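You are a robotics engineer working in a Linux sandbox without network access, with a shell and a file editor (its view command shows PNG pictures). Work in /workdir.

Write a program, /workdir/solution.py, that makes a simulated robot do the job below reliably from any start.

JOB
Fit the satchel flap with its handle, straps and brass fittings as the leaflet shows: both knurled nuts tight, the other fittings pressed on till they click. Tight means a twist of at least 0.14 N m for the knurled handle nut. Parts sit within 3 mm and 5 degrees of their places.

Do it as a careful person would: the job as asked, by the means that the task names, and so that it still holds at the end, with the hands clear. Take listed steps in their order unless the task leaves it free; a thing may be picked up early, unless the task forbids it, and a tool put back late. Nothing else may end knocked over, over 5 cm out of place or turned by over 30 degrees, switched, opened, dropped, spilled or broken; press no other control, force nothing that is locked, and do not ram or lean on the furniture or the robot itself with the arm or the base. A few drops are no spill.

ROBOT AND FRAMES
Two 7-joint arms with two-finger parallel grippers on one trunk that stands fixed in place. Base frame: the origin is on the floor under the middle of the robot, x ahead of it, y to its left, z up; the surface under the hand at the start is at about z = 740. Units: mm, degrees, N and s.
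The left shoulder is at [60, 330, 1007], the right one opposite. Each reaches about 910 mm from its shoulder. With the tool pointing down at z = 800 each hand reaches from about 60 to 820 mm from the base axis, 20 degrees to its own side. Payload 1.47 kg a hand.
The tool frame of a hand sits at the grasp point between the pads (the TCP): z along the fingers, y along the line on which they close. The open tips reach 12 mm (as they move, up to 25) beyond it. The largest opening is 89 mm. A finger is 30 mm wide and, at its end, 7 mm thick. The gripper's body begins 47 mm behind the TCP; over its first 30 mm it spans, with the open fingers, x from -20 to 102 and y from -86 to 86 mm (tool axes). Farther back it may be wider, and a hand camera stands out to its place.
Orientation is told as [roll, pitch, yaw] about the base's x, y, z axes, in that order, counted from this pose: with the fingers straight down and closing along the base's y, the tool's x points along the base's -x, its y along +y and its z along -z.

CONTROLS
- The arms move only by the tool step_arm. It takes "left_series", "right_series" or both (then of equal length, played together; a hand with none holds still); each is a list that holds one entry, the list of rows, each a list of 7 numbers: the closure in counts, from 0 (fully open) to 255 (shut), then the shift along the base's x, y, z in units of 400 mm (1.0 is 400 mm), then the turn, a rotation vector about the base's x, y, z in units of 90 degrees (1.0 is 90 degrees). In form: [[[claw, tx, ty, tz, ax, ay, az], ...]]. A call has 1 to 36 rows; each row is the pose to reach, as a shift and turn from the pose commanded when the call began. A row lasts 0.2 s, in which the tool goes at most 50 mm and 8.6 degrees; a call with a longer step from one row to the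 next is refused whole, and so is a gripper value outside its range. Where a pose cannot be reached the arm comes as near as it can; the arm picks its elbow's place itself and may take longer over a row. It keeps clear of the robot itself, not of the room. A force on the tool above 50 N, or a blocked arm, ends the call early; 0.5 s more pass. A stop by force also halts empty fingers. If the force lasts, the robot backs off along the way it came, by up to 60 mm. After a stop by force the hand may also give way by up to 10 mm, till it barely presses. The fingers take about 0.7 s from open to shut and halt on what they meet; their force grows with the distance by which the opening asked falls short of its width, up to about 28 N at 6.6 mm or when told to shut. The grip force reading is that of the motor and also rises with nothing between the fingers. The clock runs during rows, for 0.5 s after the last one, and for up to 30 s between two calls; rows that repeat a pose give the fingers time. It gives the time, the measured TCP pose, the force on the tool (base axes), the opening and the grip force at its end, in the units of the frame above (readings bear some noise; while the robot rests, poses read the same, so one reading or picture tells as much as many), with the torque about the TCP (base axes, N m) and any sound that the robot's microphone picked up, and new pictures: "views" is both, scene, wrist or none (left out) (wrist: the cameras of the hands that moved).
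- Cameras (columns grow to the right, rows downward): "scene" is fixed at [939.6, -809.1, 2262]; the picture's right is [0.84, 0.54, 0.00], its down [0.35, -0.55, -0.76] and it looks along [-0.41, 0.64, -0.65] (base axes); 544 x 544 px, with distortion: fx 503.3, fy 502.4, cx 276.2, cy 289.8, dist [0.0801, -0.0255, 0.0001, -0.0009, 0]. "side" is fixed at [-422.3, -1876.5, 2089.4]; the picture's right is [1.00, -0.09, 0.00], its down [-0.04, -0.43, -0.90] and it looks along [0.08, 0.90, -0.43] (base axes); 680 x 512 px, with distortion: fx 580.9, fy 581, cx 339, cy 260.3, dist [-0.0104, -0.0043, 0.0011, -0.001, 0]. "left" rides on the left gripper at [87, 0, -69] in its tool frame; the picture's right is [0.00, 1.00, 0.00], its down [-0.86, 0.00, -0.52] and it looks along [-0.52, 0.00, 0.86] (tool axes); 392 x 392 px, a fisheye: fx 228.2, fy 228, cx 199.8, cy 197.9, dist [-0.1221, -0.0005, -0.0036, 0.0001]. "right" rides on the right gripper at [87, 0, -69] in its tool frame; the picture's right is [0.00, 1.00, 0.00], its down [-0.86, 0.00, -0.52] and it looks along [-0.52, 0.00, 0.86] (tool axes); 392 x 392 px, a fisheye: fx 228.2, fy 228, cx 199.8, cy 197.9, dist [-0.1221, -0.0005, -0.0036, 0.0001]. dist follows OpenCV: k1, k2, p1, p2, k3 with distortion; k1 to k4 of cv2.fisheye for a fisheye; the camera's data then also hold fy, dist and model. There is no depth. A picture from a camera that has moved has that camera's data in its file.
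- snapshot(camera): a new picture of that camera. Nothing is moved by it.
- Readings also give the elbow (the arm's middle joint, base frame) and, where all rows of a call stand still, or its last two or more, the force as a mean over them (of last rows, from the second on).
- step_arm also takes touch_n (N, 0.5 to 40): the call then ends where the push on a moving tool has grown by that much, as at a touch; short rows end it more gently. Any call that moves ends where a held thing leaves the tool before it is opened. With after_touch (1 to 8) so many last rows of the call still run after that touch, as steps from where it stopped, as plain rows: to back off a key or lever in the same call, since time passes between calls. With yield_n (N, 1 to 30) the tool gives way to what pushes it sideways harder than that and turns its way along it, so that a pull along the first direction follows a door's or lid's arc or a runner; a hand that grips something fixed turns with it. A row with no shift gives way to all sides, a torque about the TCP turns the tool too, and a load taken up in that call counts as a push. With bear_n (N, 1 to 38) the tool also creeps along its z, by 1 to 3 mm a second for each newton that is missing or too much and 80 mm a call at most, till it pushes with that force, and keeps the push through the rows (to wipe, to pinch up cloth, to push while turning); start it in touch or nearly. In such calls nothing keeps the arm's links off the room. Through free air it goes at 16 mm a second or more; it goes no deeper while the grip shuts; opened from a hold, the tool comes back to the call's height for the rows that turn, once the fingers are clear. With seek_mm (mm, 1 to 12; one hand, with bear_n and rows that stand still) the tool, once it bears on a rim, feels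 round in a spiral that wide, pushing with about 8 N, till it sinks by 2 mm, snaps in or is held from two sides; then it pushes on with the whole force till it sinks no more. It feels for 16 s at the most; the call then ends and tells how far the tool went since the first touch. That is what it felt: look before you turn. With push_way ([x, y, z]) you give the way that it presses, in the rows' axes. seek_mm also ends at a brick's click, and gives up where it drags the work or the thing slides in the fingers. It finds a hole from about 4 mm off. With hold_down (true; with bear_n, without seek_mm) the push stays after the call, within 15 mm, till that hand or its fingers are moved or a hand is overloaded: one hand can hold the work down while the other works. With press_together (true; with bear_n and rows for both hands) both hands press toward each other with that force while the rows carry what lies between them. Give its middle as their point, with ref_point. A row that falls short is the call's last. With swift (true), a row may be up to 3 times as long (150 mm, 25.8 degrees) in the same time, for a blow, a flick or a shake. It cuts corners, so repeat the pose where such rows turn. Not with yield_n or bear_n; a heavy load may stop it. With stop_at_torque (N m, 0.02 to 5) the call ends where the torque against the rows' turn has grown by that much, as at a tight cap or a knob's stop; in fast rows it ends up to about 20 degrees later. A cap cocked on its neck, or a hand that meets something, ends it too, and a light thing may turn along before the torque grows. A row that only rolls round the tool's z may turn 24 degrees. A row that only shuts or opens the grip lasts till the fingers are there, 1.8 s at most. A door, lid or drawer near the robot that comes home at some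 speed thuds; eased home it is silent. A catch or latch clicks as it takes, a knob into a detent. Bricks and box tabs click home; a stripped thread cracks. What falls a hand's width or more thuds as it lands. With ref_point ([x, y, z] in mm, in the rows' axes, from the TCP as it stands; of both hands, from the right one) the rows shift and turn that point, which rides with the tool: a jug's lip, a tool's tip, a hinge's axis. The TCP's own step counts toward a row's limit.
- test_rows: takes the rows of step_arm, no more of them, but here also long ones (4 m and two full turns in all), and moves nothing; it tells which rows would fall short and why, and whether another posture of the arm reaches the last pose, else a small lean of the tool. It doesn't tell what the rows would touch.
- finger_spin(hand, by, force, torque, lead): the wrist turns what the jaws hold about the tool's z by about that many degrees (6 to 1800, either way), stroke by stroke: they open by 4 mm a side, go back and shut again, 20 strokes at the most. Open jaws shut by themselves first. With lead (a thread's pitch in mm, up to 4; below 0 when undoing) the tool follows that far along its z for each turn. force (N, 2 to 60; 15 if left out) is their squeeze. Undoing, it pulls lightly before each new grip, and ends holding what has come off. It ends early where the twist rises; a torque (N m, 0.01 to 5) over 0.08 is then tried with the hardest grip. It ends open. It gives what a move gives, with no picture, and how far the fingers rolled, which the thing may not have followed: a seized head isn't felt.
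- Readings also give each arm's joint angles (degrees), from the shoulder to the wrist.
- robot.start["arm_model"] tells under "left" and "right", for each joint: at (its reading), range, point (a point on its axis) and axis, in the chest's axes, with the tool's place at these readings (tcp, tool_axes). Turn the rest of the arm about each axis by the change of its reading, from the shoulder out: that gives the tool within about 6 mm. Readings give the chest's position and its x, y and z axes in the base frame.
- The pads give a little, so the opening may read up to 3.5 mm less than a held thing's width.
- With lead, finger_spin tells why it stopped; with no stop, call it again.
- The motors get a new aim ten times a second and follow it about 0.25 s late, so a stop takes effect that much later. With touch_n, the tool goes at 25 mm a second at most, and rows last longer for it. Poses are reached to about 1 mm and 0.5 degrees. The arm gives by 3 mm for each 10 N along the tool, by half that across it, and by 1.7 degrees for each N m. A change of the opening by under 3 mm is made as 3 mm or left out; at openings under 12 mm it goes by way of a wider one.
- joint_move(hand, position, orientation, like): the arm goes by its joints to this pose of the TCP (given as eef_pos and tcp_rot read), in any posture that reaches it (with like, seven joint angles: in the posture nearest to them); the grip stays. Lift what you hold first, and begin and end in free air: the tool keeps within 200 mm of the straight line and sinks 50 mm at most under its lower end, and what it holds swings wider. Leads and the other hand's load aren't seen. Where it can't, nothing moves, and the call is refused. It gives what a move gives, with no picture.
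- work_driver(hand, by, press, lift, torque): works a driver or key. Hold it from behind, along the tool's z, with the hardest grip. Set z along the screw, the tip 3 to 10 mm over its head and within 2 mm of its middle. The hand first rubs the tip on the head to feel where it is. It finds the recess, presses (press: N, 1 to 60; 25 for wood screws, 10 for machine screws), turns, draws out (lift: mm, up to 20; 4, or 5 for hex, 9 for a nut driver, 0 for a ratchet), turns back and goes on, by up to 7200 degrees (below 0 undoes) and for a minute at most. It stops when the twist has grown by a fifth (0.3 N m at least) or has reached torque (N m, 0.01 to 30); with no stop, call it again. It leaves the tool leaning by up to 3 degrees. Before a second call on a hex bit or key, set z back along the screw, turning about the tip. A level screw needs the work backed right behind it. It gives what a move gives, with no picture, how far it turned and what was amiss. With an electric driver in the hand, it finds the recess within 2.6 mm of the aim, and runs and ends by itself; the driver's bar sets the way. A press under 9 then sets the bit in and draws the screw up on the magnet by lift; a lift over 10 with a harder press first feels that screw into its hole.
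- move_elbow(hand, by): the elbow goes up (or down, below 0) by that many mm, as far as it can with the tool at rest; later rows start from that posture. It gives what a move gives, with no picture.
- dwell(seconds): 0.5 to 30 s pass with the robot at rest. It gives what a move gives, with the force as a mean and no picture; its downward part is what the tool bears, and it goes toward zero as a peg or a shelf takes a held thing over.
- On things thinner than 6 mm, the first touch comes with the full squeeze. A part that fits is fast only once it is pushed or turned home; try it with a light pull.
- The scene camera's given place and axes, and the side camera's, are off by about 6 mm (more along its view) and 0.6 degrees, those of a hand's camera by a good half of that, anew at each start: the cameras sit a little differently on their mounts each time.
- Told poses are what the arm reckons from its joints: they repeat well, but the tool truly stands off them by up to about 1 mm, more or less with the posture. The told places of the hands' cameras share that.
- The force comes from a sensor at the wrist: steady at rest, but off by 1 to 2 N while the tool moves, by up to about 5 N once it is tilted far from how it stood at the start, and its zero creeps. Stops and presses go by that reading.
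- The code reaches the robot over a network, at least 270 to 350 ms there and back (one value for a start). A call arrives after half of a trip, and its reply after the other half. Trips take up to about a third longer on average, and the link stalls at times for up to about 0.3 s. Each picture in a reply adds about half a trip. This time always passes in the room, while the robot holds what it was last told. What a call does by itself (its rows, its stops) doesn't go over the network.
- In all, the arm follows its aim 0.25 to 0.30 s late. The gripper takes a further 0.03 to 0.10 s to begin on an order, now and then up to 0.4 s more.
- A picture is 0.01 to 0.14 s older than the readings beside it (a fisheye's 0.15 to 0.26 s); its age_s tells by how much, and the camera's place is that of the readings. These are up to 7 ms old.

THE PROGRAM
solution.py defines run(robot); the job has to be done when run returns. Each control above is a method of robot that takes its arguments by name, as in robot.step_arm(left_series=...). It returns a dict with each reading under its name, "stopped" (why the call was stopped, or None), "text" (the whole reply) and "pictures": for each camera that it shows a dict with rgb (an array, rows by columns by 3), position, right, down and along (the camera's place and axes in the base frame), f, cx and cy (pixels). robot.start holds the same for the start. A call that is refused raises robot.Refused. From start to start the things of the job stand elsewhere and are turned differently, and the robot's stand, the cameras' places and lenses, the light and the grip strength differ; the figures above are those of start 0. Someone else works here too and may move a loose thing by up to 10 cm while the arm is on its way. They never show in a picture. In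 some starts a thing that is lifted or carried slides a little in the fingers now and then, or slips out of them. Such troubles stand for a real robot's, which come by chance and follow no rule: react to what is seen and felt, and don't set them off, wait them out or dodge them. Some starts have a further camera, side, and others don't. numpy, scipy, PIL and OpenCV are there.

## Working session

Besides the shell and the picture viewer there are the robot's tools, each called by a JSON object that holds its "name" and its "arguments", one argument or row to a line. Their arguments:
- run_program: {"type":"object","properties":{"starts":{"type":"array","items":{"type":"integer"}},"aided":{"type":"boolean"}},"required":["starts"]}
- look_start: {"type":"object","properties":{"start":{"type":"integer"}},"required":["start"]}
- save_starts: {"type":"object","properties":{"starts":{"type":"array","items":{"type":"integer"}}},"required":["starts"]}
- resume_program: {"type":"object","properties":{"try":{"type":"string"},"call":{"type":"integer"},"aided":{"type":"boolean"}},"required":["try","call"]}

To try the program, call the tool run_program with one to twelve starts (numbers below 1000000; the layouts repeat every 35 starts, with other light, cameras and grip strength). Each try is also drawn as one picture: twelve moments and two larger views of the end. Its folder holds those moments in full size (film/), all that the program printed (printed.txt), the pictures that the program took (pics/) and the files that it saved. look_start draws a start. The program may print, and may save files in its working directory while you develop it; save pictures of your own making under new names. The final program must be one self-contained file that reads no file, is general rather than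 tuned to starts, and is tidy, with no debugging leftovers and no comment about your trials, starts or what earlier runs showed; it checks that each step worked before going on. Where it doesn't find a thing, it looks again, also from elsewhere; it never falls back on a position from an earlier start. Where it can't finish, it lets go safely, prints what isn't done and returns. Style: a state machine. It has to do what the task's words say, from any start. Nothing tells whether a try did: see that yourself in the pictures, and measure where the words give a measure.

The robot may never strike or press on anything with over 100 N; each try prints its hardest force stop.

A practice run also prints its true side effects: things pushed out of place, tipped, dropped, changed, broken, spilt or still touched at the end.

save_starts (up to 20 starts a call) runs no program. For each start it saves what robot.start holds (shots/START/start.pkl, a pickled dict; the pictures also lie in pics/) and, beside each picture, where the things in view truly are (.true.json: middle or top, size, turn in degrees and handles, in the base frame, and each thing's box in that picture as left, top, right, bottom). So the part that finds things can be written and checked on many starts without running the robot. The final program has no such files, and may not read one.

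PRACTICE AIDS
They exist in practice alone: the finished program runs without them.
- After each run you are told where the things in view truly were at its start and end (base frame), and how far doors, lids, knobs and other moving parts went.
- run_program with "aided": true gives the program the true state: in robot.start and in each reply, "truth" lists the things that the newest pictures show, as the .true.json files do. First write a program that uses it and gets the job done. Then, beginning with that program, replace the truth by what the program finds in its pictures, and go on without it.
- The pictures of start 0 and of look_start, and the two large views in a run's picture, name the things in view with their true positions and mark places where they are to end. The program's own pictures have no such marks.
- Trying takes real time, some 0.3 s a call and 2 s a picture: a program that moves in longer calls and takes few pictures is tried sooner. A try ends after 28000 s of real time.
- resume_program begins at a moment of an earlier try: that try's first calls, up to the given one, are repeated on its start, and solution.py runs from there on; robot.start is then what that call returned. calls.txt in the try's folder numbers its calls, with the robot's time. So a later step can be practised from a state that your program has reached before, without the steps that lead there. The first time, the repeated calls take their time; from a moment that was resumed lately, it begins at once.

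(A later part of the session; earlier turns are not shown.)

```bash
cd /workdir; cat dev/p6_bench.py dev/p7_plan.py
```

```text
# ---------------------------------------------------------------- the bench

class Thing:
    """A loose part, with the pose in which it was last seen or left. A stray one may not lie flat."""

    def __init__(self, shape, pose, score=1.0):
        self.shape, self.pose, self.score, self.stray = shape, np.array(pose, float), score, False


@functools.cache
def tool_points(opening):
    """Points all over the hand, its camera and the wrist, in the tool's axes."""
    knuckles = 42 + opening / 2
    bulky = [((-20, 20), (-knuckles, knuckles), (-77, -47)), ((-30, 30), (-62, 62), (-150, -60)),
             ((30, 104), (-18, 18), (-90, -50)), ((-50, -30), (-25, 25), (-105, -62))]
    points = [box_points(box, 4 if box[2][0] > -20 else 9) for box in finger_boxes(opening)]
    points += [box_points(box, 14) for box in bulky] + [box_points(((-45, 45), (-45, 45), (-290, -150)), 30)]
    return np.vstack(points)


def underside(shape, margin=0.0):
    return box_points((*zip(shape.corners.min(0) - margin, shape.corners.max(0) + margin), (0, 0)), 4)


class Bench:
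    """What stands on the bench, and where."""
    CELL = 2.0
    CLUTTER = 45.0      # height allowed for what is seen but not known
    FLOOR = 20.0        # height that an empty hand allows everywhere for low things that may have been moved
    ON_FLAP = 7.0       # height at which parts that have strayed onto the flap are looked for

    def __init__(self, flap):
        self.flap, self.leaflets = flap, []
        self.loose, self.fitted, self.suspects, self.homes = [], [], [], []
        self.low, self.high = flap[:2] - (400, 720), flap[:2] + (420, 520)
        self.points = grid(self.low, self.high, self.CELL, TABLE)
        self.slopes = self.clutter = self.inside = self.mat = np.zeros(self.points.shape[:2], np.float32)

    def at(self, chart, points):
        cells = np.rint((points[..., :2] - self.low) / self.CELL).astype(int)
        return chart[np.clip(cells[..., 0], 0, chart.shape[0] - 1), np.clip(cells[..., 1], 0, chart.shape[1] - 1)]

    @property
    def racks(self):
        return [np.r_[home.pose[:2], TABLE, home.pose[3]] for home in self.homes if home.pose[2] > TABLE + 10]

    def pose_of(self, place):
        return compose(self.flap, np.array(place.pose, float))

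    def standing(self, without=None):
        """Shapes and poses of all the known things but the leaflets."""
        return ([(FLAP, self.flap)] + [(RACK, pose) for pose in self.racks]
                + [(place.shape, self.pose_of(place)) for place in self.fitted]
                + [(thing.shape, thing.pose) for thing in self.loose if thing is not without])

    def heights(self, margin, without=None):
        """A chart of heights above the table, everything widened by margin."""
        chart = self.clutter * self.CLUTTER
        tops = [(pose[2] + high - TABLE, carry(pose, level(outline)))
                for shape, pose in self.standing(without) for outline, high in shape.bulk]
        for high, outline in sorted(tops, key=lambda top: top[0]):
            cells = np.rint((outline[:, 1::-1] - self.low[::-1]) / self.CELL * 8).astype(np.int32)
            cv2.fillPoly(chart, [cells], float(high), shift=3)
        return cv2.dilate(chart, disc(margin / self.CELL))

    def headroom(self, chart, stances, in_tool):
        """For each stance, how far points that ride with the tool stay above a chart."""
        points = stances[:, None, :3] + in_tool @ np.swapaxes(tool_axes(stances), 1, 2)
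        return (points[..., 2] - TABLE - self.at(chart, points)).min(1)

    def shade(self, view):
        """Leaves the leaflets, and what they hide, out of a picture."""
        across, up = np.linspace(-214, 214, 11), np.linspace(-2, LEAFLET_SIZE[1] + 4, 9)
        for leaflet in self.leaflets:
            face = carry(leaflet, on_leaflet(across[:, None], up))
            for i, j in np.ndindex(len(across) - 1, len(up) - 1):
                view.hide(face[i:i + 2, j:j + 2].reshape(-1, 3))
        return view

    def find_leaflets(self, views):
        poses = spot(views, LEAFLET, self.flap[:2] + (0, -1000), self.flap[:2] + (340, 250), TABLE, 4,
                     yaws=np.arange(-24, 25, 2.0))
        self.leaflets = [pose for pose in poses if colour_scores(views, LEAFLET, pose[None])[0] > 0.8]
        self.slopes = np.full(self.slopes.shape, -100.0, np.float32)
        for leaflet in self.leaflets:
            depth, across, _ = np.moveaxis(local(leaflet, self.points), -1, 0)
            face = np.minimum((depth + 12) * np.tan(np.radians(LEAFLET_SLOPE)), LEAFLET.height + 10)
            self.slopes = np.maximum(self.slopes, np.where(LEAFLET.covers(leaflet, self.points, 12), face, -100))

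    def find_top(self, views):
        """Charts the distance from the bench's front edge, and its bare mats; tells where other things show."""
        wood = top_view(views, 'wood', self.points)[..., 0] > 0.5
        grey, light = cv2.split(top_view(views, 'mat', self.points))
        front = median_filter(wood.argmax(0), 401, mode='reflect')
        self.inside = self.CELL * (np.arange(len(wood))[:, None] - front)
        self.mat = (grey > 0.5) & (self.inside > 0)
        self.mat &= np.abs(light - np.median(light[self.mat])) < 0.4
        return ~self.mat & ~wood & (self.inside > 8) & np.any([view.sees(self.points) for view in views], 0)

    def unfitted(self, view, colour):
        """A picture without the fitted parts of a colour, which could be taken for loose ones."""
        view = copy.copy(view)
        view.clear = view.clear.copy()
        for place in self.fitted:
            for outline, high in place.shape.bulk if place.shape.colour == colour else ():
                wider = level(outline + 2.5 * unit(outline - outline.mean(0)))
                view.hide(carry(self.pose_of(place), np.vstack([wider, wider + high * UP])))
        return view

    def may_lie(self, shape, points):
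        """Whether a part may lie at these points of the table's, the flap's or the racks' height."""
        rise = points[..., 2] - TABLE
        borne = np.where(rise == self.ON_FLAP, FLAP.covers(self.flap, points, 5),
                         ~FLAP.covers(self.flap, points, -5) & ((rise == 0) | (shape in RACKED)))
        return borne & (self.at(self.inside, points) > 0.25 * shape.radius - 9)

    def search(self, views, shape, low, high, most):
        """Things of this shape that show within a patch of the bench."""
        views = [self.unfitted(view, shape.colour) for view in views]
        patches = [(low, high, TABLE + rise) for rise in (0, RACK.height)[:1 + (shape in RACKED)]]
        patches.append((np.maximum(low[:2], self.flap[:2] - 180), np.minimum(high[:2], self.flap[:2] + 180),
                        TABLE + self.ON_FLAP))
        found = [judge(views, shape, pose) for patch in patches if (patch[1] - patch[0])[:2].min() > 20
                 for pose in spot(views, shape, *patch, most, functools.partial(self.may_lie, shape))]
        return [Thing(shape, pose, score) for score, pose in found if score > shape.sure]

    def credit(self, views, match):
        """How far a match is to be believed."""
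        shape, pose = match.shape, match.pose
        seen = np.any([view.sees(carry(pose, shape.probes[:, 0])) for view in views], 0).mean()
        racked = pose[2] > TABLE + 10 and (not self.racks or any(RACK.covers(rack, pose, 30) for rack in self.racks))
        return match.score * seen + 0.08 * racked - 0.2 * any(apart(pose, suspect) < 25 for suspect in self.suspects)

    def clashes(self, match, without=None):
        return any(thing.shape.covers(thing.pose, match.pose, 3) for thing in self.loose if thing is not without)

    def candidates(self, views, shape, low, high, most):
        """Matches in all the postures that need a model of their own; a tipped brass part passes for an upright one."""
        return [match for posture in postures(shape)[:1 if shape.lumps else None]
                for match in self.search(views, posture, low, high, most)]

    def recognise(self, view, thing):
        """Takes a part's pose from a picture, where it was or within a hand's breadth; tells whether it showed."""
        before, shape = thing.pose, thing.shape.upright if thing.shape.lumps else thing.shape
        score, pose = judge([self.unfitted(view, shape.colour)], shape, before)
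        found = [Thing(shape, pose, score)] * int(score > shape.sure)
        if score < shape.sure + 0.2 or thing.stray:
            found += self.candidates([view], shape, before - 140, before + 140, 10)
        found = [match for match in found if not self.clashes(match, thing)]
        note('  seen', [(match.shape.tip, match.pose.round().tolist(), round(match.score, 2)) for match in found[:5]] if len(found) > 1 else '')
        if found:
            match = max(found, key=functools.partial(self.credit, [view]))
            thing.shape, thing.pose, period = match.shape, match.pose, match.shape.period
            thing.pose[3] = before[3] + (wrap(match.pose[3] - before[3], period) if period else 0)
            thing.stray |= thing.pose[2] == TABLE + self.ON_FLAP
        return bool(found)

    def find_parts(self, views, places):
        """Lists the parts for these places afresh, and charts what else lies about."""
        strange, self.loose = self.find_top(views), []
        for shape in LARGEST_FIRST:
            wanted = sum(place.shape is shape for place in places)
            found = self.candidates(views, shape, self.low + 60, self.high - 60, 3 + 5 * wanted) if wanted else []
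            for match in sorted(found, key=functools.partial(self.credit, views), reverse=True):
                if wanted and not self.clashes(match):
                    match.stray = min((apart(match.pose, home.pose) for home in self.homes), default=0) > 8
                    self.loose.append(match)
                    wanted -= 1
        self.homes = self.homes or [Thing(thing.shape, thing.pose) for thing in self.loose]
        self.clutter = np.zeros_like(self.clutter)
        self.mat |= (self.heights(12) > 0) & (self.inside > 10)
        strange &= (self.heights(16) == 0) & (self.slopes < 0)
        self.clutter = np.float32(cv2.morphologyEx(np.uint8(strange), cv2.MORPH_OPEN, disc(3)))


# ---------------------------------------------------------------- planning

# How the fingers take a part: side is the tool's facing less the part's yaw, shift how far off its grip.
Grasp = namedtuple('Grasp', 'side pitch shift roll', defaults=(0.0, 0.0, 0.0))
# What an arm does with a part: it brings it to the pose goal. That is its place, or else a spot on a bare mat,
# and then ferry is the grasp in which the part is left there.
Move = namedtuple('Move', 'cost arm grasp goal ferry')


def holding(shape, poses, grasp):
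    """The stances in which the fingers hold a part; pitched fingers hold it near their lower corner."""
    poses = np.asarray(poses, float)
    facing, way = poses[..., 3] + shape.grip[3] + grasp.side, 1 if grasp.pitch >= 0 else -1
    behind = way * np.interp(abs(grasp.pitch), (0, 10, 20, 45, 55), (15, 7, 3.5, 0, -1)) - grasp.shift
    pivot = 7.0 if grasp.roll else 0.0
    corner = carry(poses, shape.grip[:3] + pivot * UP) - behind * heading(facing)
    return stance_for(corner, (-15 * way, 0, tip_reach(shape.width) - pivot), facing, grasp.pitch, grasp.roll)


def tumbles(shape):
    """Pairs of grasps, for taking a tipped part and for leaving it, that turn it by a quarter toward upright."""
    if shape.upright is HANDLE:
        return [(Grasp(side, roll=-12 * way), Grasp(side, roll=66 * way)) for side, way in ((0, 1), (180, -1))]
    if shape.tip == 180:
        return [(Grasp(side, 58), Grasp(side, -32)) for side in shape.sides]
    return [(Grasp(side, 0, 8), Grasp(side, 60)) for side in range(0, 360, shape.period)]


def open_for(shape):
    return round(shape.width + (24 if shape.upright is HANDLE else 12))


def turned(pose, angles):
    return pose + np.outer(angles, (0, 0, 0, 1))


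class Planner:
    """Finds grasps and ways for one part, among the things now on the bench. After setbacks it varies its choice."""
    EASY = 30.0     # cost of a stance that is still comfortable
    DETOURS = [np.zeros(6)] + [np.r_[length * heading(way), 0, 0, 0]
                               for length in (45, 100, 170, 250) for way in range(0, 360, 45)]

    def __init__(self, bench, thing=None, setbacks=0):
        self.bench, self.thing, self.setbacks = bench, thing, setbacks
        self.bare, self.tight, self.wide = (bench.heights(margin, thing) for margin in (0, 2, 8))
        self.taken = cv2.dilate(np.uint8(~bench.mat | (self.wide > 0)), disc(2))

    @property
    def perched(self):
        """Whether the part has strayed onto something or against it, and so may lie aslant."""
        thing = self.thing
        return thing.stray and self.bench.at(self.taken, carry(thing.pose, underside(thing.shape, 4))).any()

    def portraits(self, arm):
        """Stances for looking closely at a stray brass part from three sides; None if that is not to be done."""
        thing, swings = self.thing, np.array([-110, 0, 110])
        stances = stance_for(np.r_[thing.pose[:2], TABLE + 46], (0, 0, 0), arm.outward(thing.pose) + swings, 0, 0)
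        fit = thing.stray and thing.shape.lumps and not self.perched and arm.strain(stances).max() < NEVER
        return stances if fit else None

    def propped_side(self, stance):
        """On which side of the fingers the highest thing by a stray strip stands: 1 for right, -1 for left."""
        points = carry(self.thing.pose, underside(self.thing.shape, 8))
        weights = self.bench.at(self.bare, points) ** 4
        return -1 if weights @ local(stance[:4], points)[:, 1] > 0 else 1

    def cost(self, arm, stances, opening):
        """How awkward the stances are; NEVER for those that the arm cannot take."""
        costs = arm.strain(stances)
        able = costs < NEVER
        tight, wide, leaflets = (self.bench.headroom(chart, stances[able], tool_points(opening))
                                 for chart in (self.tight, self.wide, self.bench.slopes))
        costs[able] += (NEVER * (leaflets < 0) + 15 * np.clip(-tight, 0, 20) + np.clip(-wide, 0, 15)
                        + np.clip(25 - leaflets, 0, None))
        return costs

    def taking(self, grasp):
        """The stances for taking the part where it lies. Around a stray one the fingers go as deep as they can."""
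        shape, pose = self.thing.shape, self.thing.pose
        if not self.thing.stray:
            return holding(shape, pose, grasp)
        stances = np.atleast_2d(holding(shape, np.r_[pose[:2], TABLE, pose[3]], grasp))
        room = np.min([self.bench.headroom(self.bare, stances, tool_points(opening))
                       for opening in (round(shape.width) + 3, open_for(shape))], 0)
        return raised(stances, np.clip(0.5 - room, 0, None)).reshape(np.shape(grasp.side) + (6,))

    def takings(self, arm, grasp):
        """The grasp from each of its sides, with its cost. A stray part is best taken where nothing else
        stands high under the fingers or between them."""
        shape, pose, grasp = self.thing.shape, self.thing.pose, grasp._replace(side=np.atleast_1d(grasp.side))
        stances = self.taking(grasp)
        costs = self.cost(arm, stances, open_for(shape)) + 5 * abs(grasp.shift) / shape.span
        costs += 8 * self.setbacks * np.random.default_rng(self.setbacks + round(abs(grasp.shift))).random(len(costs))
        if self.thing.stray:
            gap = box_points(((-15, 15), (-shape.width / 2, shape.width / 2), (tip_reach(shape.width),) * 2), 2)
            lowest = holding(shape, np.r_[pose[:2], TABLE, pose[3]], grasp)
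            under = carry(pose, shape.grip[:3]) + grasp.shift * (shape in LEATHER) * heading(stances[:, 3])
            costs += 3 * np.clip(-self.bench.headroom(self.tight, stances, gap), 0, None)
            costs += 10 * np.clip(stances[:, 2] - lowest[:, 2] - self.bench.at(self.bare, under), 0, None)
        return [(cost, grasp._replace(side=side)) for cost, side in zip(costs, grasp.side)]

    def move(self, arms, target):
        """What is best done next with the part, or None."""
        if self.thing.shape.tip:
            return self.tumble(arms, target) or self.ferry(arms, target)
        direct, doubtful = self.direct(arms[0], target), self.perched or self.thing.stray and self.thing.shape.lumps
        return direct if direct and not doubtful else self.ferry(arms, target) or direct

    def direct(self, arm, target):
        """The best way to take the part straight to its place, or None."""
        shape, moves = self.thing.shape, []
        goals = turned(target, np.arange(0, 360, shape.period or 15))
        for pitch in (0, 5, 10) if shape in LEATHER else (0, 15, 20) if shape is CAP else (0,):
            for taking, grasp in sorted(self.takings(arm, Grasp(shape.sides, pitch)))[:2]:
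                costs = self.cost(arm, holding(shape, goals, grasp), open_for(shape) - 4)
                moves.append(Move(taking + costs.min() + pitch, arm, grasp, goals[costs.argmin()], None))
        best = min(moves, key=lambda move: move.cost)
        return best if best.cost < NEVER else None

    def ferry(self, arms, target):
        """The best way to bring the part to a bare spot within the first arm's reach, or None."""
        shape = self.thing.shape
        grasps = [Grasp(shape.sides, pitch) for pitch in (0, 10, 20, 28, 35, 42, 49, 55)]
        if shape is HANDLE:
            grasps += [Grasp(shape.sides, roll=roll) for roll in (-28, -18, 18, 28)]
        if self.thing.stray:
            grasps += [Grasp(shape.sides, 0, share * shape.span) for share in np.linspace(-1, 1, 8)]
        return self.first_possible(arms, target, NEVER, [
            (cost + 1.5 * grasp.pitch + 0.5 * abs(grasp.roll) + 12 * rank, rank, grasp, grasp) for rank, arm in enumerate(arms)
            for sides in grasps for cost, grasp in self.takings(arm, sides)])

    def tumble(self, arms, target):
        """The best way to turn a tipped part toward upright and leave it on a bare spot, or None."""
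        return self.first_possible(arms, target, 2 * self.EASY, [
            (self.takings(arms[0], grasp)[0][0], 0, grasp, leaving) for grasp, leaving in tumbles(self.thing.shape)])

    def first_possible(self, arms, target, limit, options):
        for cost, rank, grasp, leaving in sorted(options)[:8]:
            goal = self.free_spot(arms[rank], grasp, leaving, arms[0], target) if cost < limit else None
            if goal is not None:
                return Move(cost, arms[rank], grasp, goal, leaving)
        return None

    def free_spot(self, arm, grasp, leaving, fitter, target):
        """A pose in which arm can leave the part, for fitter to go on with it; or None. It is on a bare mat,
        or else where such a part lay on its rack."""
        bench, shape = self.bench, self.thing.shape
        spots = bench.points[::7, ::7][self.taken[::7, ::7] == 0]
        length, breadth = 18 if leaving == grasp else 30, shape.width / 2 + 16
        fingers = carry(shape.grip, box_points(((-length, length), (-breadth, breadth), (0, 0)), 6))
        footprint, options = np.vstack([underside(shape), fingers]), []
        for yaw in np.arange(0, 360, 20.0):
            poses = np.column_stack([spots, np.full(len(spots), yaw)])
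            stances, next_stances = holding(shape, poses, leaving), holding(shape, poses, Grasp(0))
            costs = (apart(poses, self.thing.pose) + 0.3 * arm.winding(stances) + 10 * arm.strain(stances)
                     + 10 * fitter.cramp(raised(next_stances, 60)))
            able = (costs < NEVER) & (arm.slack(stances) > 15) & (fitter.slack(next_stances) > 25)
            able[able] = bench.at(self.taken, carry(poses[able], footprint)).max(1) == 0
            options += [(costs[k], poses[k]) for k in np.flatnonzero(able)]
        poses = [pose for _, pose in sorted(options, key=lambda option: option[0])][8 * self.setbacks:][:1200:4]
        poses += [pose for home in bench.homes if home.shape is shape in RACKED and not bench.clashes(home, self.thing)
                  for pose in turned(home.pose, (0, 180))]
        later = copy.copy(self)
        for pose in poses:
            later.thing, stance = Thing(shape, pose), raised(holding(shape, pose, leaving), 8 * (leaving != grasp))
            if self.cost(arm, stance[None], open_for(shape))[0] < self.EASY and (
                    leaving != grasp or later.can_go_on(fitter, target)):
                return pose
        return None

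    def can_go_on(self, arm, target):
        if self.thing.shape.tip:
            return any(self.takings(arm, grasp)[0][0] < self.EASY for grasp, _ in tumbles(self.thing.shape))
        return self.direct(arm, target) is not None

    def room_under(self, arm, load):
        """How far the hand can sink before its fingers touch, or a load that lay flat."""
        points = tool_points(int(np.ceil(arm.opening)))
        points = points if self.thing.stray else np.vstack([points, load])
        return self.bench.headroom(self.bare, arm.stance[None], points)[0]

    def stroke(self, arm, target):
        """The widest run of facings, from high to low, through which the fingers can turn a nut."""
        facings = arm.outward(target) + np.arange(150, -151, -5.0)
        stances = holding(NUT, target, Grasp(facings - target[3]))
        free = self.bench.headroom(self.bench.slopes, stances, tool_points(open_for(NUT))) > 4
        runs = np.split(np.arange(len(free)), np.flatnonzero(np.diff(free)) + 1)
        run = max((run for run in runs if free[run[0]]), key=len, default=[0])
        run = run[max(0, len(run) // 2 - 17):][:35]
        return facings[run[0]], facings[run[-1]]

    def route(self, arm, goal, load=None):
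        """A way to the goal, or to a stance above it, on which hand and load clear everything. A load, given by
        its points in the tool's axes, goes slowly, low and round things, so that it would not fall far."""
        bench, start, body = self.bench, arm.stance, tool_points(int(np.ceil(arm.opening)))
        if load is None:
            chart, clearance, pace = np.maximum(bench.heights(5), bench.FLOOR), 15, 3
        else:
            chart, shape, body = bench.heights(8, self.thing), self.thing.shape, np.vstack([body, load])
            clearance, pace = max(4 + shape.radius / 50, 0.65 * (shape.height - shape.grip[2])), 2
        chart = np.maximum(chart, bench.slopes)

        def lifted(way, points):
            return way[:, 2] + np.clip(clearance - bench.headroom(chart, way, points), 0, None)

        def laid_out(detours, points):
            way = np.vstack([start, arm.spread([start, start + detours[0], goal + detours[1], goal], 10, 2.6)])
            way = arm.within_reach(way, cramp=cramp)
            for _ in range(2):
                way[:, 2] = maximum_filter1d(lifted(way, points), 7)
                way = arm.within_reach(way, cramp=cramp)
            return way

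        def effort(detours):
            way = laid_out(detours, body[::5])
            total = len(way) + np.abs(np.diff(np.r_[start[2], way[:, 2], goal[2]])).sum() / 5
            if load is not None:
                middles = way[:, :3] + tool_axes(way) @ load.mean(0)
                total += (((middles[:, 2] - TABLE - self.thing.shape.height / 2) / 10) ** 2).sum()
                total += np.clip(20 + self.thing.shape.radius / 3 - bench.at(bench.inside, middles), 0, None).sum()
            return total

        end = arm.within_reach(np.r_[goal[:2], lifted(goal[None], body), goal[3:]])
        cramp, detours = max(arm.cramp(start), arm.cramp(end)), (self.DETOURS[0],) * 2
        if load is not None or laid_out(detours, body)[:, 2].max() > max(start[2], end[2]) + 40:
            detours = min(zip(self.DETOURS, self.DETOURS), key=effort)
            detours = min(itertools.product(detours[:1], self.DETOURS), key=effort)
            detours = min(itertools.product(self.DETOURS, detours[1:]), key=effort)
        way = laid_out(detours, body)
        return np.vstack([way[:1], way[:1], way[pace::pace], way[-1:], end])
```

```bash
cd /workdir; cat dev/p8_job.py
```

```text
# ---------------------------------------------------------------- the job

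class State(enum.Enum):
    PREPARE = enum.auto()
    SURVEY = enum.auto()
    CALIBRATE = enum.auto()
    LIST_PARTS = enum.auto()
    DRAW_FLAP = enum.auto()
    CHOOSE = enum.auto()
    SEARCH = enum.auto()
    INSPECT = enum.auto()
    APPROACH = enum.auto()
    PICK = enum.auto()
    SET_DOWN = enum.auto()
    ALIGN = enum.auto()
    SEAT = enum.auto()
    SCREW = enum.auto()
    SNAP = enum.auto()
    VERIFY = enum.auto()
    RECOVER = enum.auto()
    FINISH = enum.auto()
    END = enum.auto()


class Job:
    """The state machine: each state is a method that returns the next state."""
    PATIENCE = 11       # setbacks allowed for one step
    NUT_REACH = 704.0   # greatest distance from the shoulder at which a nut can be turned
    NUT_TORQUE = 0.2    # N m; well above the 0.14 that is asked

    def __init__(self, robot):
        self.robot = robot
        self.left, self.right = Arm(robot, 'left'), Arm(robot, 'right')
        self.arm, self.bench, self.views = self.left, None, []
        self.todo, self.setbacks, self.ferries = list(PLACES), 0, 0
        self.thing, self.move, self.stroke = None, None, None
        self.hold = None        # the held part's pose, counted from the tool
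        self.load = None        # points of the held part, in the tool's axes
        self.propped = 1        # on which side of the fingers it leant on something, if so
        self.seated = False     # whether the part has gone onto its posts
        self.fast = False       # whether it has clicked or got tight
        self.flap_moved = False

    def run(self):
        state = State.PREPARE
        while state is not State.END:
            try:
                state = getattr(self, state.name.lower())()
            except (Trouble, self.robot.Refused) as trouble:
                print(f'{state.name.lower()}: {trouble}')
                self.setbacks += 1
                state = State.END if state is State.FINISH else State.RECOVER
        for place in self.todo:
            print(f'not done: {place.shape.name}')

    # ---- steps that several states share

    @property
    def place(self):
        return self.todo[0]

    @property
    def target(self):
        return self.bench.pose_of(self.place)

    def planner(self):
        return Planner(self.bench, self.thing, self.setbacks)

    def travel(self, goal, **options):
        way = self.planner().route(self.arm, goal, self.load)
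        if not self.arm.can_follow(way):
            self.arm.stuck = True
            raise Trouble(f'the {self.arm.hand} arm cannot get there from its posture')
        self.arm.go(way, **options)

    def look(self, stance):
        self.travel(stance, rest=2, views='wrist')
        return self.bench.shade(self.arm.view())

    def look_down(self, point):
        """A picture from high above a point, or from as near to there as the arm comes."""
        if self.arm.follow(self.overhead(point), rest=2, views='wrist'):
            raise Trouble(self.arm.reply['stopped'])
        return self.arm.view()

    def overhead(self, point, z=1040.0):
        """A stance from which the camera looks down on a point. It keeps the wrist well ahead of the shoulder,
        the more so at the robot's flank, so that the elbow stays tucked in."""
        arm, point = self.arm, np.r_[point[:2], TABLE]
        way, distance = arm.outward(point), apart(point, arm.shoulder)
        wrist = max(np.interp(-arm.side * way, (-30, 0, 20), (430, 510, 550)), distance - 157)
        pitch = np.interp(distance - wrist, (-138, 157), (0, 30))
        radius = wrist + 247 * np.sin(np.radians(pitch))
        return arm.within_reach(np.r_[(arm.shoulder + radius * heading(way))[:2], z, way, pitch, 0], 5)

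    def use(self, arm):
        """Puts the other arm out of the way, and mends the posture of this one."""
        if arm is not self.arm:
            self.retire(self.arm.parking)
            self.arm = arm
            arm.straighten(arm.hub)
        elif arm.leaning or arm.stuck:
            self.retire(arm.hub)

    def retire(self, stance):
        """Brings the hand up into free air, and from there to a stance in a good posture."""
        self.arm.follow(self.planner().route(self.arm, self.arm.hub) if self.bench else self.arm.hub)
        self.arm.straighten(stance)

    def find_flap(self):
        """The flap's rough pose, from pictures taken with an empty hand, clear of the tallest things."""
        self.use(self.left)
        self.left.ask_opening(89)
        points, found = [(560, 270), (680, 300), (480, 100), (640, 500)], []
        if self.bench:
            points.insert(0, self.bench.flap)
            self.travel(self.overhead(self.bench.flap))
        for point in points:
            views = [self.look_down(point)]
            found += [judge(views, FLAP, pose) for pose in spot(views, FLAP, (200, -200), (1000, 700), TABLE, 3)]
            score, flap = max(found, key=lambda match: match[0], default=(0, None))
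            if score > FLAP.sure + 0.1:
                break
        if score < FLAP.sure:
            raise Trouble('the flap is not to be seen')
        self.flap_moved = False
        return flap

    def watch_flap(self, stance):
        """Takes the flap's exact pose from a close picture, and returns the picture."""
        view = self.look(stance)
        flap, _, agreeing = fit_stitches([view], self.bench.flap, (2, 2, 0.5))
        note('  flap', flap.round(1), agreeing)
        self.flap_moved = agreeing < 18
        if self.flap_moved:
            raise Trouble('the flap is not where it was')
        self.bench.flap = flap
        return view

    def close_on(self, shape, stance, leeway=2.5):
        """Feels down to a stance and shuts the fingers on a part."""
        arm = self.arm
        if arm.follow([raised(stance, 24), stance], step=5, touch_n=4):
            if arm.stance[2] > stance[2] + leeway:
                raise Trouble(f'the fingers met something above the {shape.name}')
            arm.go(raised(arm.stance, 1.2))
        arm.grip(0)
        note('  grip', arm.opening, (arm.stance - arm.unwound(stance)).round(1))
        if not max(shape.width - leeway, 2.5) < arm.opening < shape.width + min(leeway, 8):
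            raise Trouble(f'the fingers did not close on the {shape.name}')

    def stance_holding(self, pose):
        """The stance that brings the held part to a pose."""
        facing = pose[3] - self.hold[3]
        return np.r_[pose[:3] - carry((0, 0, 0, facing), self.hold[:3]), facing, self.move.grasp.pitch, 0]

    def held_pose(self):
        return compose(self.arm.stance[:4], self.hold)

    def release(self, gap=8):
        self.thing.pose, self.hold, self.load = self.held_pose(), None, None
        self.arm.grip(self.thing.shape.width + gap)

    # ---- getting to know the bench

    def prepare(self):
        self.right.straighten(self.right.parking)
        self.left.straighten(self.left.hub)
        return State.SURVEY

    def survey(self):
        self.thing = None
        flap = self.find_flap()
        self.bench = self.bench or Bench(flap)
        self.bench.flap, self.views = flap, [self.left.view()]
        elsewhere = 45 * heading(130 * self.setbacks)[:2] * (self.setbacks > 0)
        for offset in ((30, 300), (-130, 170), (50, 30), (50, -230), (50, -460), (-170, -460), (-170, -220)):
            self.views.append(self.look_down(flap[:2] + offset + elsewhere))
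        self.bench.find_leaflets(self.views)
        if not self.bench.leaflets:
            raise Trouble('the leaflet is not to be seen')
        return State.CALIBRATE

    def calibrate(self):
        """Finds how the camera sits on its mount, from the flap's stitches. The left one sees them from
        four sides and so gives the flap's pose too; the right one goes by that pose."""
        arm, flap = self.arm, self.bench.flap
        way = arm.outward(flap)
        if arm is self.left:
            stances = [np.r_[flap[:2] - 25 * heading(way)[:2], z, way + swing, pitch, 0]
                       for swing, z, pitch in ((0, 900, 25), (-110, 835, 0), (0, 835, 0), (110, 835, 0))]
        else:
            pitch = np.interp(apart(flap, arm.shoulder), (600, 850), (15, 45))
            stances = [np.r_[flap[:2] - 25 * heading(way)[:2], 880, way, pitch, 0]]
        views = [self.look(arm.within_reach(stance, 5, 0)) for stance in stances]
        doubt = (8, 8, 2) if arm is self.left else (0.3, 0.3, 0.1)
        flap, mount, agreeing = fit_stitches(views, flap, doubt, arm.mount, (10, 6, 3, 2))
        note('  mount', mount.round(2), flap.round(1), agreeing)
        if agreeing < 50 * len(views):
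            raise Trouble("the flap's stitches do not show")
        self.bench.flap, arm.mount = flap, mount
        return State.LIST_PARTS if arm is self.left else State.APPROACH

    def list_parts(self):
        for view in self.views:
            view.remount(self.left.mount)
        self.bench.find_leaflets(self.views)
        self.bench.find_parts([self.bench.shade(view) for view in self.views], self.todo)
        return State.CHOOSE

    def beyond_reach(self):
        """By how much the flap lies too far off for the nuts that are still to be turned."""
        return max([apart(self.bench.pose_of(place), self.left.shoulder) - self.NUT_REACH
                    for place in self.todo if place.shape is NUT], default=0)

    def draw_flap(self):
        """Draws the flap nearer by the two pins in its middle."""
        arm, bench = self.left, self.bench
        self.use(arm)
        grasp = min(map(Grasp, FLAP.sides), key=lambda grasp: arm.winding(holding(FLAP, bench.flap, grasp)))
        arm.ask_opening(open_for(FLAP))
        self.watch_flap(drawn_back(holding(FLAP, bench.flap, grasp), 60))
        self.close_on(FLAP, holding(FLAP, bench.flap, grasp))
        bench.flap = bench.flap - (1.1 * self.beyond_reach() + 4, 0, 0, 0)
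        arm.go(np.r_[holding(FLAP, bench.flap, grasp)[:2], arm.stance[2:]], step=5)
        arm.grip(open_for(FLAP))
        self.watch_flap(drawn_back(arm.stance, 60))
        return State.CHOOSE

    # ---- fetching a part

    def choose(self):
        self.thing, self.seated, self.fast = None, False, False
        if not self.todo:
            return State.FINISH
        if self.beyond_reach() > 2:
            return State.DRAW_FLAP
        things = [thing for thing in self.bench.loose if thing.shape.upright is self.place.shape]
        if not things:
            raise Trouble(f'no {self.place.shape.name} is to be seen')
        self.thing = min(things, key=lambda thing: (not thing.stray, apart(thing.pose, self.left.shoulder)))
        return State.APPROACH

    def search(self):
        """Looks from higher up, and from either side, for a part that is not where it was."""
        self.use(self.left)
        self.left.ask_opening(89)
        for offset in ((0, 0), (-40, -110), (40, 110)):
            if self.bench.recognise(self.look(self.overhead(self.thing.pose[:2] + offset, 930)), self.thing):
                return State.APPROACH
        return State.SURVEY

    def inspect(self):
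        """Tells from three sides how a stray brass part lies."""
        thing = self.thing
        self.use(self.left)
        self.left.ask_opening(89)
        views = [self.look(stance) for stance in self.planner().portraits(self.left)]
        (thing.shape, thing.pose), thing.stray = fit_posture(views, thing.shape, thing.pose), False
        note('  posture', thing.shape.tip, thing.pose.round(1))
        return State.APPROACH

    def approach(self):
        """Plans how to take the part, and looks at it from just above that grasp."""
        thing, arms = self.thing, (self.left, self.right)
        for _ in range(4):
            planner, before = self.planner(), copy.copy(thing)
            if planner.portraits(self.left) is not None:
                return State.INSPECT
            self.move = planner.move(arms, self.target)
            if not self.move:
                raise Trouble(f'the {thing.shape.name} is out of reach')
            self.use(self.move.arm)
            if not self.arm.mount.any():
                return State.CALIBRATE
            self.arm.ask_opening(open_for(thing.shape))
            view = self.look(drawn_back(planner.taking(self.move.grasp), 60))
            if not (thing.shape.tip and thing.shape.lumps or self.bench.recognise(view, thing)):
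                raise Trouble(f'the {thing.shape.name} is not where it was')
            if thing.shape is before.shape and np.abs(thing.pose - before.pose).max() < (4 if planner.perched else 9):
                return State.PICK
        raise Trouble(f'the {thing.shape.name} does not stay where it is seen')

    def pick(self):
        arm, thing, grasp, planner = self.arm, self.thing, self.move.grasp, self.planner()
        self.close_on(thing.shape, planner.taking(grasp), 25 if thing.stray and self.move.ferry else 2.5)
        pose = np.r_[thing.pose[:2], TABLE if thing.stray else thing.pose[2], thing.pose[3]]
        self.hold = np.r_[relative(arm.stance, pose)[:3] * (1, bool(grasp.roll), 1), -grasp.side - thing.shape.grip[3]]
        self.load = (carry(self.held_pose(), underside(thing.shape)) - arm.stance[:3]) @ arm.axes
        if thing.shape.tip:
            self.load = np.vstack([self.load, self.load + thing.shape.height * UP @ arm.axes])
        self.propped = planner.propped_side(arm.stance)
        return State.SET_DOWN if self.move.ferry else State.ALIGN

    def set_down(self):
        """Leaves the part on a bare spot. A tipped one is turned on the way, and topples the rest by itself;
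        so does a strip that leant on something and has come to stand on its edge between the fingers."""
        arm, thing, move, shape = self.arm, self.thing, self.move, self.thing.shape
        self.travel(holding(shape, move.goal, move.ferry))
        if shape in RACKED and arm.opening < 10 and not move.ferry.roll:
            self.plan_set_down(move.grasp._replace(roll=50 * self.propped))
            return State.SET_DOWN
        arm.follow(raised(arm.stance, -4 - self.planner().room_under(arm, self.load)), step=3, touch_n=3.5)
        note('  down', arm.stance.round(1), arm.read('ft_force'), arm.opening)
        self.release(open_for(shape) - shape.width)
        arm.go(arm.within_reach(drawn_back(raised(arm.stance, 15), 15)), step=10)
        thing.pose, self.ferries = move.goal.copy(), self.ferries + 1
        thing.stray = bool(move.ferry != move.grasp or shape.tip or thing.stray and shape.lumps)
        if self.ferries > self.PATIENCE:
            raise Trouble(f'the {shape.name} does not come to lie well')
        return State.SURVEY if self.flap_moved else State.SEARCH if thing.stray else State.APPROACH

    def plan_set_down(self, leaving):
        goal = self.planner().free_spot(self.arm, self.move.grasp, leaving, self.left, self.target)
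        self.move = self.move._replace(goal=self.thing.pose if goal is None else goal, ferry=leaving)

    # ---- fitting a part

    def goal(self):
        """The part's place, turned as the plan has it."""
        target, period = self.target, self.thing.shape.period
        return np.r_[target[:3], target[3] + np.round((self.move.goal[3] - target[3]) / period) * period
                     if period else self.move.goal[3]]

    def gap(self):
        """How far the held part is above its place."""
        return self.held_pose()[2] - self.target[2]

    def align(self):
        """Carries the part over its place, and sees where the flap is and how the part sits in the fingers."""
        arm, shape = self.arm, self.thing.shape
        if shape is NUT:
            self.stroke = self.planner().stroke(arm, self.target)
            self.move.goal[3] = self.stroke[0] + self.hold[3]
        view = self.watch_flap(self.stance_holding(self.goal()))
        seen, score = fit_edges([view], shape, self.held_pose(), (5, 1, 0, 1))
        slide = relative(arm.stance, seen) - self.hold
        note('held', shape.name, np.r_[slide[:3], wrap(slide[3])].round(2), round(score, 2))
        if abs(slide[0]) > (4.5 if shape in RACKED else 2.8) or score < shape.sure:
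            raise Trouble(f'the {shape.name} has slid in the fingers')
        self.hold = self.hold + np.r_[slide[:3], wrap(slide[3])]
        return State.SEAT

    def seat(self):
        """Lowers the part onto its posts; where it perches on their tips, feels for them."""
        arm, shape, stance = self.arm, self.thing.shape, self.stance_holding(self.goal())
        entry, clicks = self.place.entry, arm.clicks
        arm.go(np.r_[stance[:2], arm.stance[2], stance[3:]])
        arm.follow([raised(stance, entry + 8), raised(stance, -1.5)], step=2.5, touch_n=5 if shape in LEATHER else 3)
        note('lower', (arm.stance - arm.unwound(stance)).round(1), arm.read('ft_force'))
        if self.gap() >= entry:
            arm.feel_for_hole()
            note('seek', (arm.stance - arm.unwound(stance)).round(1), arm.read('ft_force'))
        self.fast = arm.clicks > clicks
        self.seated = self.fast or self.gap() < entry
        if not self.seated:
            raise Trouble(f'the {shape.name} does not go on its posts')
        if shape in LEATHER:
            self.release()
        return State.VERIFY if shape in LEATHER else State.SCREW if shape is NUT else State.SNAP

    def screw(self):
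        """Runs the nut down, stroke by stroke, and tightens it slowly once it binds."""
        arm, (high, low), pose = self.arm, self.stroke, self.held_pose()
        arm.follow(list(map(self.stance_holding, turned(pose, np.linspace(0, low - high, 24)))), stop_at_torque=0.14)
        lowest = np.r_[pose[:2], holding(NUT, self.target, Grasp(0))[2], high, 0, 0]
        turns, binds, self.hold = 0.0, False, np.r_[0, 0, self.hold[2:]]
        while not self.fast:
            turns += max(high - arm.stance[3], 30) / 360
            note('stroke', round(turns, 2), arm.read('ft_force'), arm.read('wrist_torque'), arm.stance.round(1), bool(binds))
            if turns > 11:
                raise Trouble('the nut does not get tight')
            arm.grip(NUT.width + 8)
            arm.spin(high - arm.stance[3], 23)
            arm.go(raised(lowest, max(7 - 1.1 * turns, 0)))
            arm.grip(0)
            if abs(arm.opening - NUT.width) > 2.5:
                raise Trouble('the nut has come off its post')
            if binds:
                self.fast = 'torque' in (arm.spin(max(low - high, -105), 3, stop_at_torque=self.NUT_TORQUE) or '')
                note('tight', self.fast, arm.read('wrist_torque'), round(high - arm.stance[3]))
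            binds = not binds and arm.spin(low - high, 20, stop_at_torque=0.08)
        self.release()
        return State.VERIFY

    def snap(self):
        """Presses with rising force till the part clicks, and eases off before letting go."""
        arm, load, clicks = self.arm, 0, self.arm.clicks
        for force in (14, 22, 30) if self.setbacks else (7, 14, 21):
            if not self.fast:
                arm.bear(force, load)
                load, self.fast = force, arm.clicks > clicks
        arm.bear(1, load)
        note('press', self.fast, round(self.gap(), 1))
        self.release()
        self.fast |= arm.clicks > clicks
        if not self.fast:
            raise Trouble(f'the {self.thing.shape.name} did not click')
        return State.VERIFY

    def verify(self):
        """Looks whether the part sits at its place. One that does but is not yet fast is taken hold of again."""
        arm, thing, shape = self.arm, self.thing, self.thing.shape
        arm.go(raised(arm.stance, 25), step=8)
        arm.ask_opening(open_for(shape) + 10)
        view = self.watch_flap(drawn_back(holding(shape, self.goal(), self.move.grasp), 60))
        seen, score = fit_edges([view], shape, self.goal(), (5, 5, 0, 5))
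        note('verify', shape.name, relative(self.goal(), seen).round(1), round(score, 2))
        if not self.fast and (score < 0.3 or np.abs(relative(self.goal(), seen)).max() > 2.8):
            self.seated = False
            raise Trouble(f'the {shape.name} does not sit at its place')
        if not self.fast and shape not in LEATHER:
            arm.ask_opening(shape.width + 8)
            self.close_on(shape, raised(holding(shape, self.goal(), self.move.grasp), 1.5), 4)
            self.hold = relative(arm.stance, self.goal()) * (1, 0, 1, 0) - (0, 0, 0, self.move.grasp.side)
            return State.SCREW if shape is NUT else State.SNAP
        self.bench.loose.remove(thing)
        self.bench.fitted.append(self.todo.pop(0))
        self.setbacks = self.ferries = 0
        return State.CHOOSE

    # ---- setbacks, and the end

    def recover(self):
        """Gets the hand clear, and decides how to go on."""
        arm, thing = self.arm, self.thing
        if self.setbacks > self.PATIENCE + 2 * (self.hold is not None):
            return State.FINISH
        if self.hold is None:
            arm.grip(min(arm.opening + 8, 89))
        elif self.seated:
            self.release()
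        else:
            arm.grip(0)
            if arm.opening < 2.5:
                self.release()
                self.seated = not self.move.ferry and apart(thing.pose, self.target) < 5
        arm.follow(arm.within_reach(raised(arm.stance, 25)), step=8)
        if thing is None:
            return State.SURVEY
        if self.seated:
            if self.flap_moved:
                self.bench.flap = self.find_flap()
            return State.VERIFY
        thing.stray = True
        if self.hold is not None:
            self.load = np.vstack([self.load, self.load - 6 * UP @ arm.axes])
            self.plan_set_down(self.move.ferry or self.move.grasp)
            return State.SET_DOWN
        if self.setbacks % 4 and not self.flap_moved:
            return State.SEARCH
        self.bench.suspects.append(thing.pose)
        return State.SURVEY

    def finish(self):
        """Lets go of what is still held, low over what lies under it, and takes the hand away."""
        if self.hold is not None:
            self.arm.follow(raised(self.arm.stance, TABLE - self.held_pose()[2]), step=4, touch_n=3.5)
            self.release()
        if self.arm.opening < 60:
            self.arm.grip(self.arm.opening + 8)
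        self.retire(self.arm.parking)
        return State.END


def run(robot):
    Job(robot).run()
```

```bash
cd /workdir; cat dev/z_dev.py; cat dev/x_lib.py; cat dev/ed.py; cat dev/lg.sh; cat dev/lr.py
```

```text
import pickle, time, os, glob, zlib, io, traceback
np.set_printoptions(suppress=True, linewidth=200)
LOG = open('log.txt', 'w'); KEEP = []; JOB = [None]; T0 = time.time(); CHARTS = {}
SHAPES = {(s.name, s.tip): s for s in LARGEST_FIRST + TIPPED + (FLAP, RACK, LEAFLET)}
def note(*a): print(*a, file=LOG, flush=True)
_view = Arm.view
def view(self):
    v = _view(self); j = JOB[0]
    k = dict(pic=self.reply['pictures'][self.hand], tcp=self.read('eef_pos'), axes=self.axes, opening=self.opening, mount=self.mount.copy(), balance=self.balance,
             state=j.now, hand=self.hand, truth=self.reply.get('truth'), hold=None if j.hold is None else j.hold.copy(), flap=j.bench and j.bench.flap.copy(),
             thing=j.thing and (j.thing.shape.name, j.thing.pose.copy(), j.thing.shape.tip), place=len(PLACES) - len(j.todo), leaflets=j.bench and j.bench.leaflets, call=j.robot.n)
    pickle.dump(k, open('views.pkl', 'ab')); KEEP.append(0); v.index = len(KEEP) - 1
    T = [t for t in k['truth'] or [] if j.thing and t['name'] == j.thing.shape.name and j.now not in ('survey', 'calibrate')]
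    c = T and (j.held_pose() if j.hold is not None else j.thing.pose)
    t = T and min(T, key=lambda t: apart(t['centre'], c))
    if T and apart(t['centre'], c) < (150 if j.thing.shape.upright is not CAP else 25):
        note(f'  view {v.index} true', (np.array(t['centre'][:2]) - c[:2]).round(1), 'z', t['foot_top_z'][0], round(c[2], 1), 'yaw', t['yaw'], round(wrap(c[3]), 1), 'tilt', t['tilt'])
    else: note(f'  view {v.index}')
    return v
Arm.view = view
class Counted:
    def __init__(s, robot): s.r = robot; s.n = 0; s.t = 0
    def __getattr__(s, name):
        f = getattr(s.r, name)
        if name in ('start', 'Refused'): return f
        def g(*a, **k):
            o = f(*a, **k); s.n += 1; s.t = o.get('time', s.t)
            extra = [l for l in o['text'].splitlines() if l.startswith(('heard', 'stopped', 'seek', 'felt')) and 'changed by as much' not in l and 'torque grew' not in l]
            if extra: note('   !', s.n, extra)
            if 'left_joint angles' in o: print(s.n, JOB[0].now, *o['left_joint angles'], *o['right_joint angles'], file=open('joints.txt', 'a'))
            return o
        return g
def fk(q, M):
    R = np.eye(3); t = np.zeros(3); P = []; A = []
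    for k in range(7):
        p = np.array(M['point'][k]); a = np.array(M['axis'][k]); P.append(R @ p + t); A.append(R @ a)
        r = turn(a * (q[k] - M['at'][k])); t = R @ (p - r @ p) + t; R = R @ r
    c = np.array([0, 0, 1007.]); return R @ M['tcp'] + t + c, R @ np.array(M['tool_axes']).T, np.array(P) + c, np.array(A)
_send = Arm.send; MODEL = pickle.load(open('/workdir/shots/18/start.pkl', 'rb'))['arm_model']['left']
def send(self, rows, **o):
    j = JOB[0]
    if self.hand == 'left' and j.bench and np.abs(rows[-1]).max() > 20:
        q = self.read('joint angles'); f = j.bench.flap; worst = (999,)
        for row in rows:
            for it in range(2):
                p, R, P, A = fk(q, MODEL); J = np.vstack([np.cross(A, p - P).T / 1000, A.T])
                e = np.r_[(self.aim + row[:3] - p) / 1000, np.radians(rotvec_of(turn(row[3:]) @ self.aim_axes @ R.T))]
                q = q + np.degrees(J.T @ np.linalg.solve(J @ J.T + 1e-6 * np.eye(6), e))
            c = P[3] + A[3] * 105; d = np.array([c[0] - (f[0] - 550), f[1] + 270 - c[1]])
            worst = min(worst, (round((np.linalg.norm(np.maximum(d, 0)) if d.max() > 0 else d.max()) - 35), q[:3].round().tolist(), p.round().tolist()))
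        if worst[0] < 25: note('   GAP', j.robot.n + 1, *worst)
    return _send(self, rows, **o)
Arm.send = send
class Pk(pickle.Pickler):
    def persistent_id(s, o):
        if isinstance(o, Shape): return ('shape', (o.name, o.tip))
        if isinstance(o, Arm): return ('arm', o.hand)
        if isinstance(o, State): return ('state', o.name)
        if isinstance(o, (Place, Move, Grasp)): return (type(o).__name__, tuple(o))
        if isinstance(o, (Thing, Bench)): return (type(o).__name__, id(o), dict(o.__dict__))
        if isinstance(o, np.ndarray) and o.size > 50000:
            key = zlib.adler32(np.ascontiguousarray(o))
            if key not in CHARTS:
                CHARTS[key] = f'chart{len(CHARTS)}.npz'; np.savez_compressed(CHARTS[key], a=o)
            return ('chart', CHARTS[key])
def snapshot(j, name):
    d = {k: v for k, v in j.__dict__.items() if k not in ('robot', 'views')}
    arms = [{k: v for k, v in a.__dict__.items() if k not in ('robot', 'reply')} for a in (j.left, j.right)]
    b = io.BytesIO(); Pk(b).dump((name, d, arms)); pickle.dump((j.robot.n, b.getvalue()), open('snaps.pkl', 'ab'))
def restore(j, run, call):
    seen = {}
    class Un(pickle.Unpickler):
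        def persistent_load(s, p):
            if p[0] == 'shape': return SHAPES[p[1] if isinstance(p[1], tuple) else (p[1], 0)]
            if p[0] == 'arm': return getattr(j, p[1])
            if p[0] == 'state': return State[p[1]]
            if p[0] == 'chart': return np.load(f'/workdir/runs/{run}/{p[1]}')['a']
            if p[0] in ('Place', 'Move', 'Grasp'): return globals()[p[0]](*p[1])
            o = seen.setdefault(p[1], object.__new__(globals()[p[0]])); o.__dict__.update(p[2]); return o
    f = open(f'/workdir/runs/{run}/snaps.pkl', 'rb'); got = None
    while True:
        try: n, b = pickle.load(f)
        except EOFError: break
        if n == call: got = b
    name, d, arms = Un(io.BytesIO(got)).load(); j.__dict__.update(d)
    for a, v in zip((j.left, j.right), arms): a.__dict__.update(v)
    j.robot.n = call
    return name
def wrap_state(name):
    f = getattr(Job, name)
    def g(self):
        self.now = name; note(f'{name.upper()} call {self.robot.n} t {self.robot.t:.0f} real {time.time()-T0:.0f}', self.thing.shape.name if self.thing else '')
        snapshot(self, name)
        try: r = f(self)
        except Exception as e:
            note('   TROUBLE', repr(e) if isinstance(e, Trouble) else traceback.format_exc()); raise
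        if name == 'list_parts': note('  parts', ' '.join(f'{t.shape.name.split()[-1]}({t.pose[0]:.0f},{t.pose[1]:.0f},{t.pose[2]:.0f}):{t.score:.2f}' for t in self.bench.loose), self.bench.flap.round(1), self.left.mount.round(2))
        if name == 'approach' and self.move and self.thing: note('  move', round(self.move.cost), self.move.arm.hand, *np.round(self.move.grasp), f'ferry{self.move.ferry.pitch} tip{self.thing.shape.tip}' if self.move.ferry else '', self.move.goal.round(), self.thing.pose.round(1), 'J', self.arm.read('joint angles')[:3].round())
        return r
    setattr(Job, name, g)
for s_ in State:
    if s_ is not State.END: wrap_state(s_.name.lower())
def run(robot):
    global white_balance
    resumed = robot.start['time'] > 0.5
    if resumed:
        white_balance = lambda rgb: None
        robot.start['pictures'] = {'left': {'rgb': 0}, 'right': {'rgb': 0}}
    j = JOB[0] = Job(Counted(robot)); j.now = ''
    if resumed:
        robot.start['pictures'] = {}
        first = restore(j, *RESUME)
        if 'experiment' in globals(): return experiment(j)
        j.prepare = lambda: State[first.upper()]
    elif 'experiment' in globals():
        j.prepare(); j.survey(); j.calibrate(); j.list_parts(); snapshot(j, 'choose'); return experiment(j)
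    import resource
    j.run()
    note('END', j.robot.n, j.robot.t, round(time.time() - T0), 'todo', len(j.todo), 'cpu', round(time.process_time()), 'MB', resource.getrusage(0).ru_maxrss // 1024)

def tip_over(j, thing, grasps, leaving_of, shape=None):
    j.thing = thing; true_shape = thing.shape; j.use(j.left)
    for _ in range(2):
        thing.shape = shape or true_shape
        p = j.planner(); cost, grasp = min(c for g in grasps for c in p.takings(j.left, g)); leaving = leaving_of(grasp)
        goal = p.free_spot(j.left, grasp, leaving, j.left, j.target)
        note('TIP', thing.shape.name, cost, grasp, goal)
        j.move = Move(0, j.left, grasp, goal, leaving); j.left.ask_opening(open_for(thing.shape))
        v = j.look(drawn_back(p.taking(grasp), 60)); thing.shape = true_shape; before = thing.pose.copy()
        j.bench.recognise(v, thing); thing.shape = shape or true_shape
        if apart(before, thing.pose) < 9: break
    j.pick(); j.set_down(); thing.shape = true_shape
    note('  joints', j.left.read('joint angles'))
def portraits(j, thing, n=3):
    j.now = 'portrait'; j.use(j.left); j.left.ask_opening(30)
    v = j.look(j.overhead(thing.pose, 930))
    T = [t for t in j.left.reply.get('truth') or [] if t['name'] == thing.shape.name]
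    if T: thing.pose[:2] = min(T, key=lambda t: apart(t['centre'], thing.pose))['centre'][:2]
    way = j.left.outward(thing.pose)
    for swing in (-100, -20, 70)[:n]: j.look(np.r_[thing.pose[:2], 826, way + swing, 0, 0])
def nearest(j, shape, skip=()):
    return min([t for t in j.bench.loose if t.shape is shape and t not in skip], key=lambda t: apart(t.pose, (520, 150)))
def by_ends(shape):
    s = copy.copy(shape); s.grip = np.array([0, 0, 1.5, 90.]); s.width = 46; return s
def edit(p, *pairs):
    s=open(p).read()
    for a,b in pairs:
        assert s.count(a)==1,(p,a,s.count(a))
        s=s.replace(a,b)
    open(p,'w').write(s)
def between(p,a,b,new):
    s=open(p).read(); i=s.index(a); j=s.index(b,i) if b else len(s); open(p,'w').write(s[:i]+new+s[j:])
P0,P1,P2,P3,P5,P6,P7,P8=[f'/workdir/dev/{n}.py' for n in 'p0_head p1_shapes p2_view p3_find p5_arm p6_bench p7_plan p8_job'.split()]
#!/bin/bash
# lg.sh run-dir-suffix [full]
d=$(ls -d /workdir/runs/$1* | tail -1); echo "== $d"; cat $d/printed.txt | uniq -c | head -30
if [ -n "$2" ]; then grep -v -E '^(CHOOSE|PICK|VERIFY|SEAT|SNAP|SCREW|stroke|  view [0-9]*$|  flap|  seen $)' $d/log.txt | sed 's/ real [0-9]*//; s/  */ /g; s/; the commanded pose is now the measured one//' | cut -c1-170
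else grep -E 'TROUBLE|GAP|TEST|^END|Error|^tight|ferry|mount|^seek|press False|!.*(stopped|thud|crack)' $d/log.txt | grep -v 'sank and bears' | sed 's/ real [0-9]*//; s/  */ /g; s/; the commanded pose is now the measured one//' | cut -c1-170; fi
#!/usr/bin/env python3
# lr.py run from-call to-call : the log between two calls
import sys,glob,re
d=sorted(glob.glob(f'/workdir/runs/{sys.argv[1]}*'))[-1]; a,b=int(sys.argv[2]),int(sys.argv[3]); n=0
for l in open(d+'/log.txt'):
    m=re.match(r'([A-Z_]+) call (\d+)',l)
    if m: n=int(m[2]); l=f'{m[1]} {n}'+(' '+l.split()[-1] if m[1]=='APPROACH' else '')
    if not a<=n<=b or re.match(r'(CHOOSE|PICK|VERIFY|SEAT|SNAP|SCREW|stroke|  view \d*$|  flap|  seen $|  bear|RECOVER)',l): continue
    l=re.sub(r' +',' ',l.strip()).replace('np.float64','').replace('; the commanded pose is now the measured one','').replace('.0,',',').replace('.0]',']')
    print(l[:int(sys.argv[4]) if len(sys.argv)>4 else 140])
```

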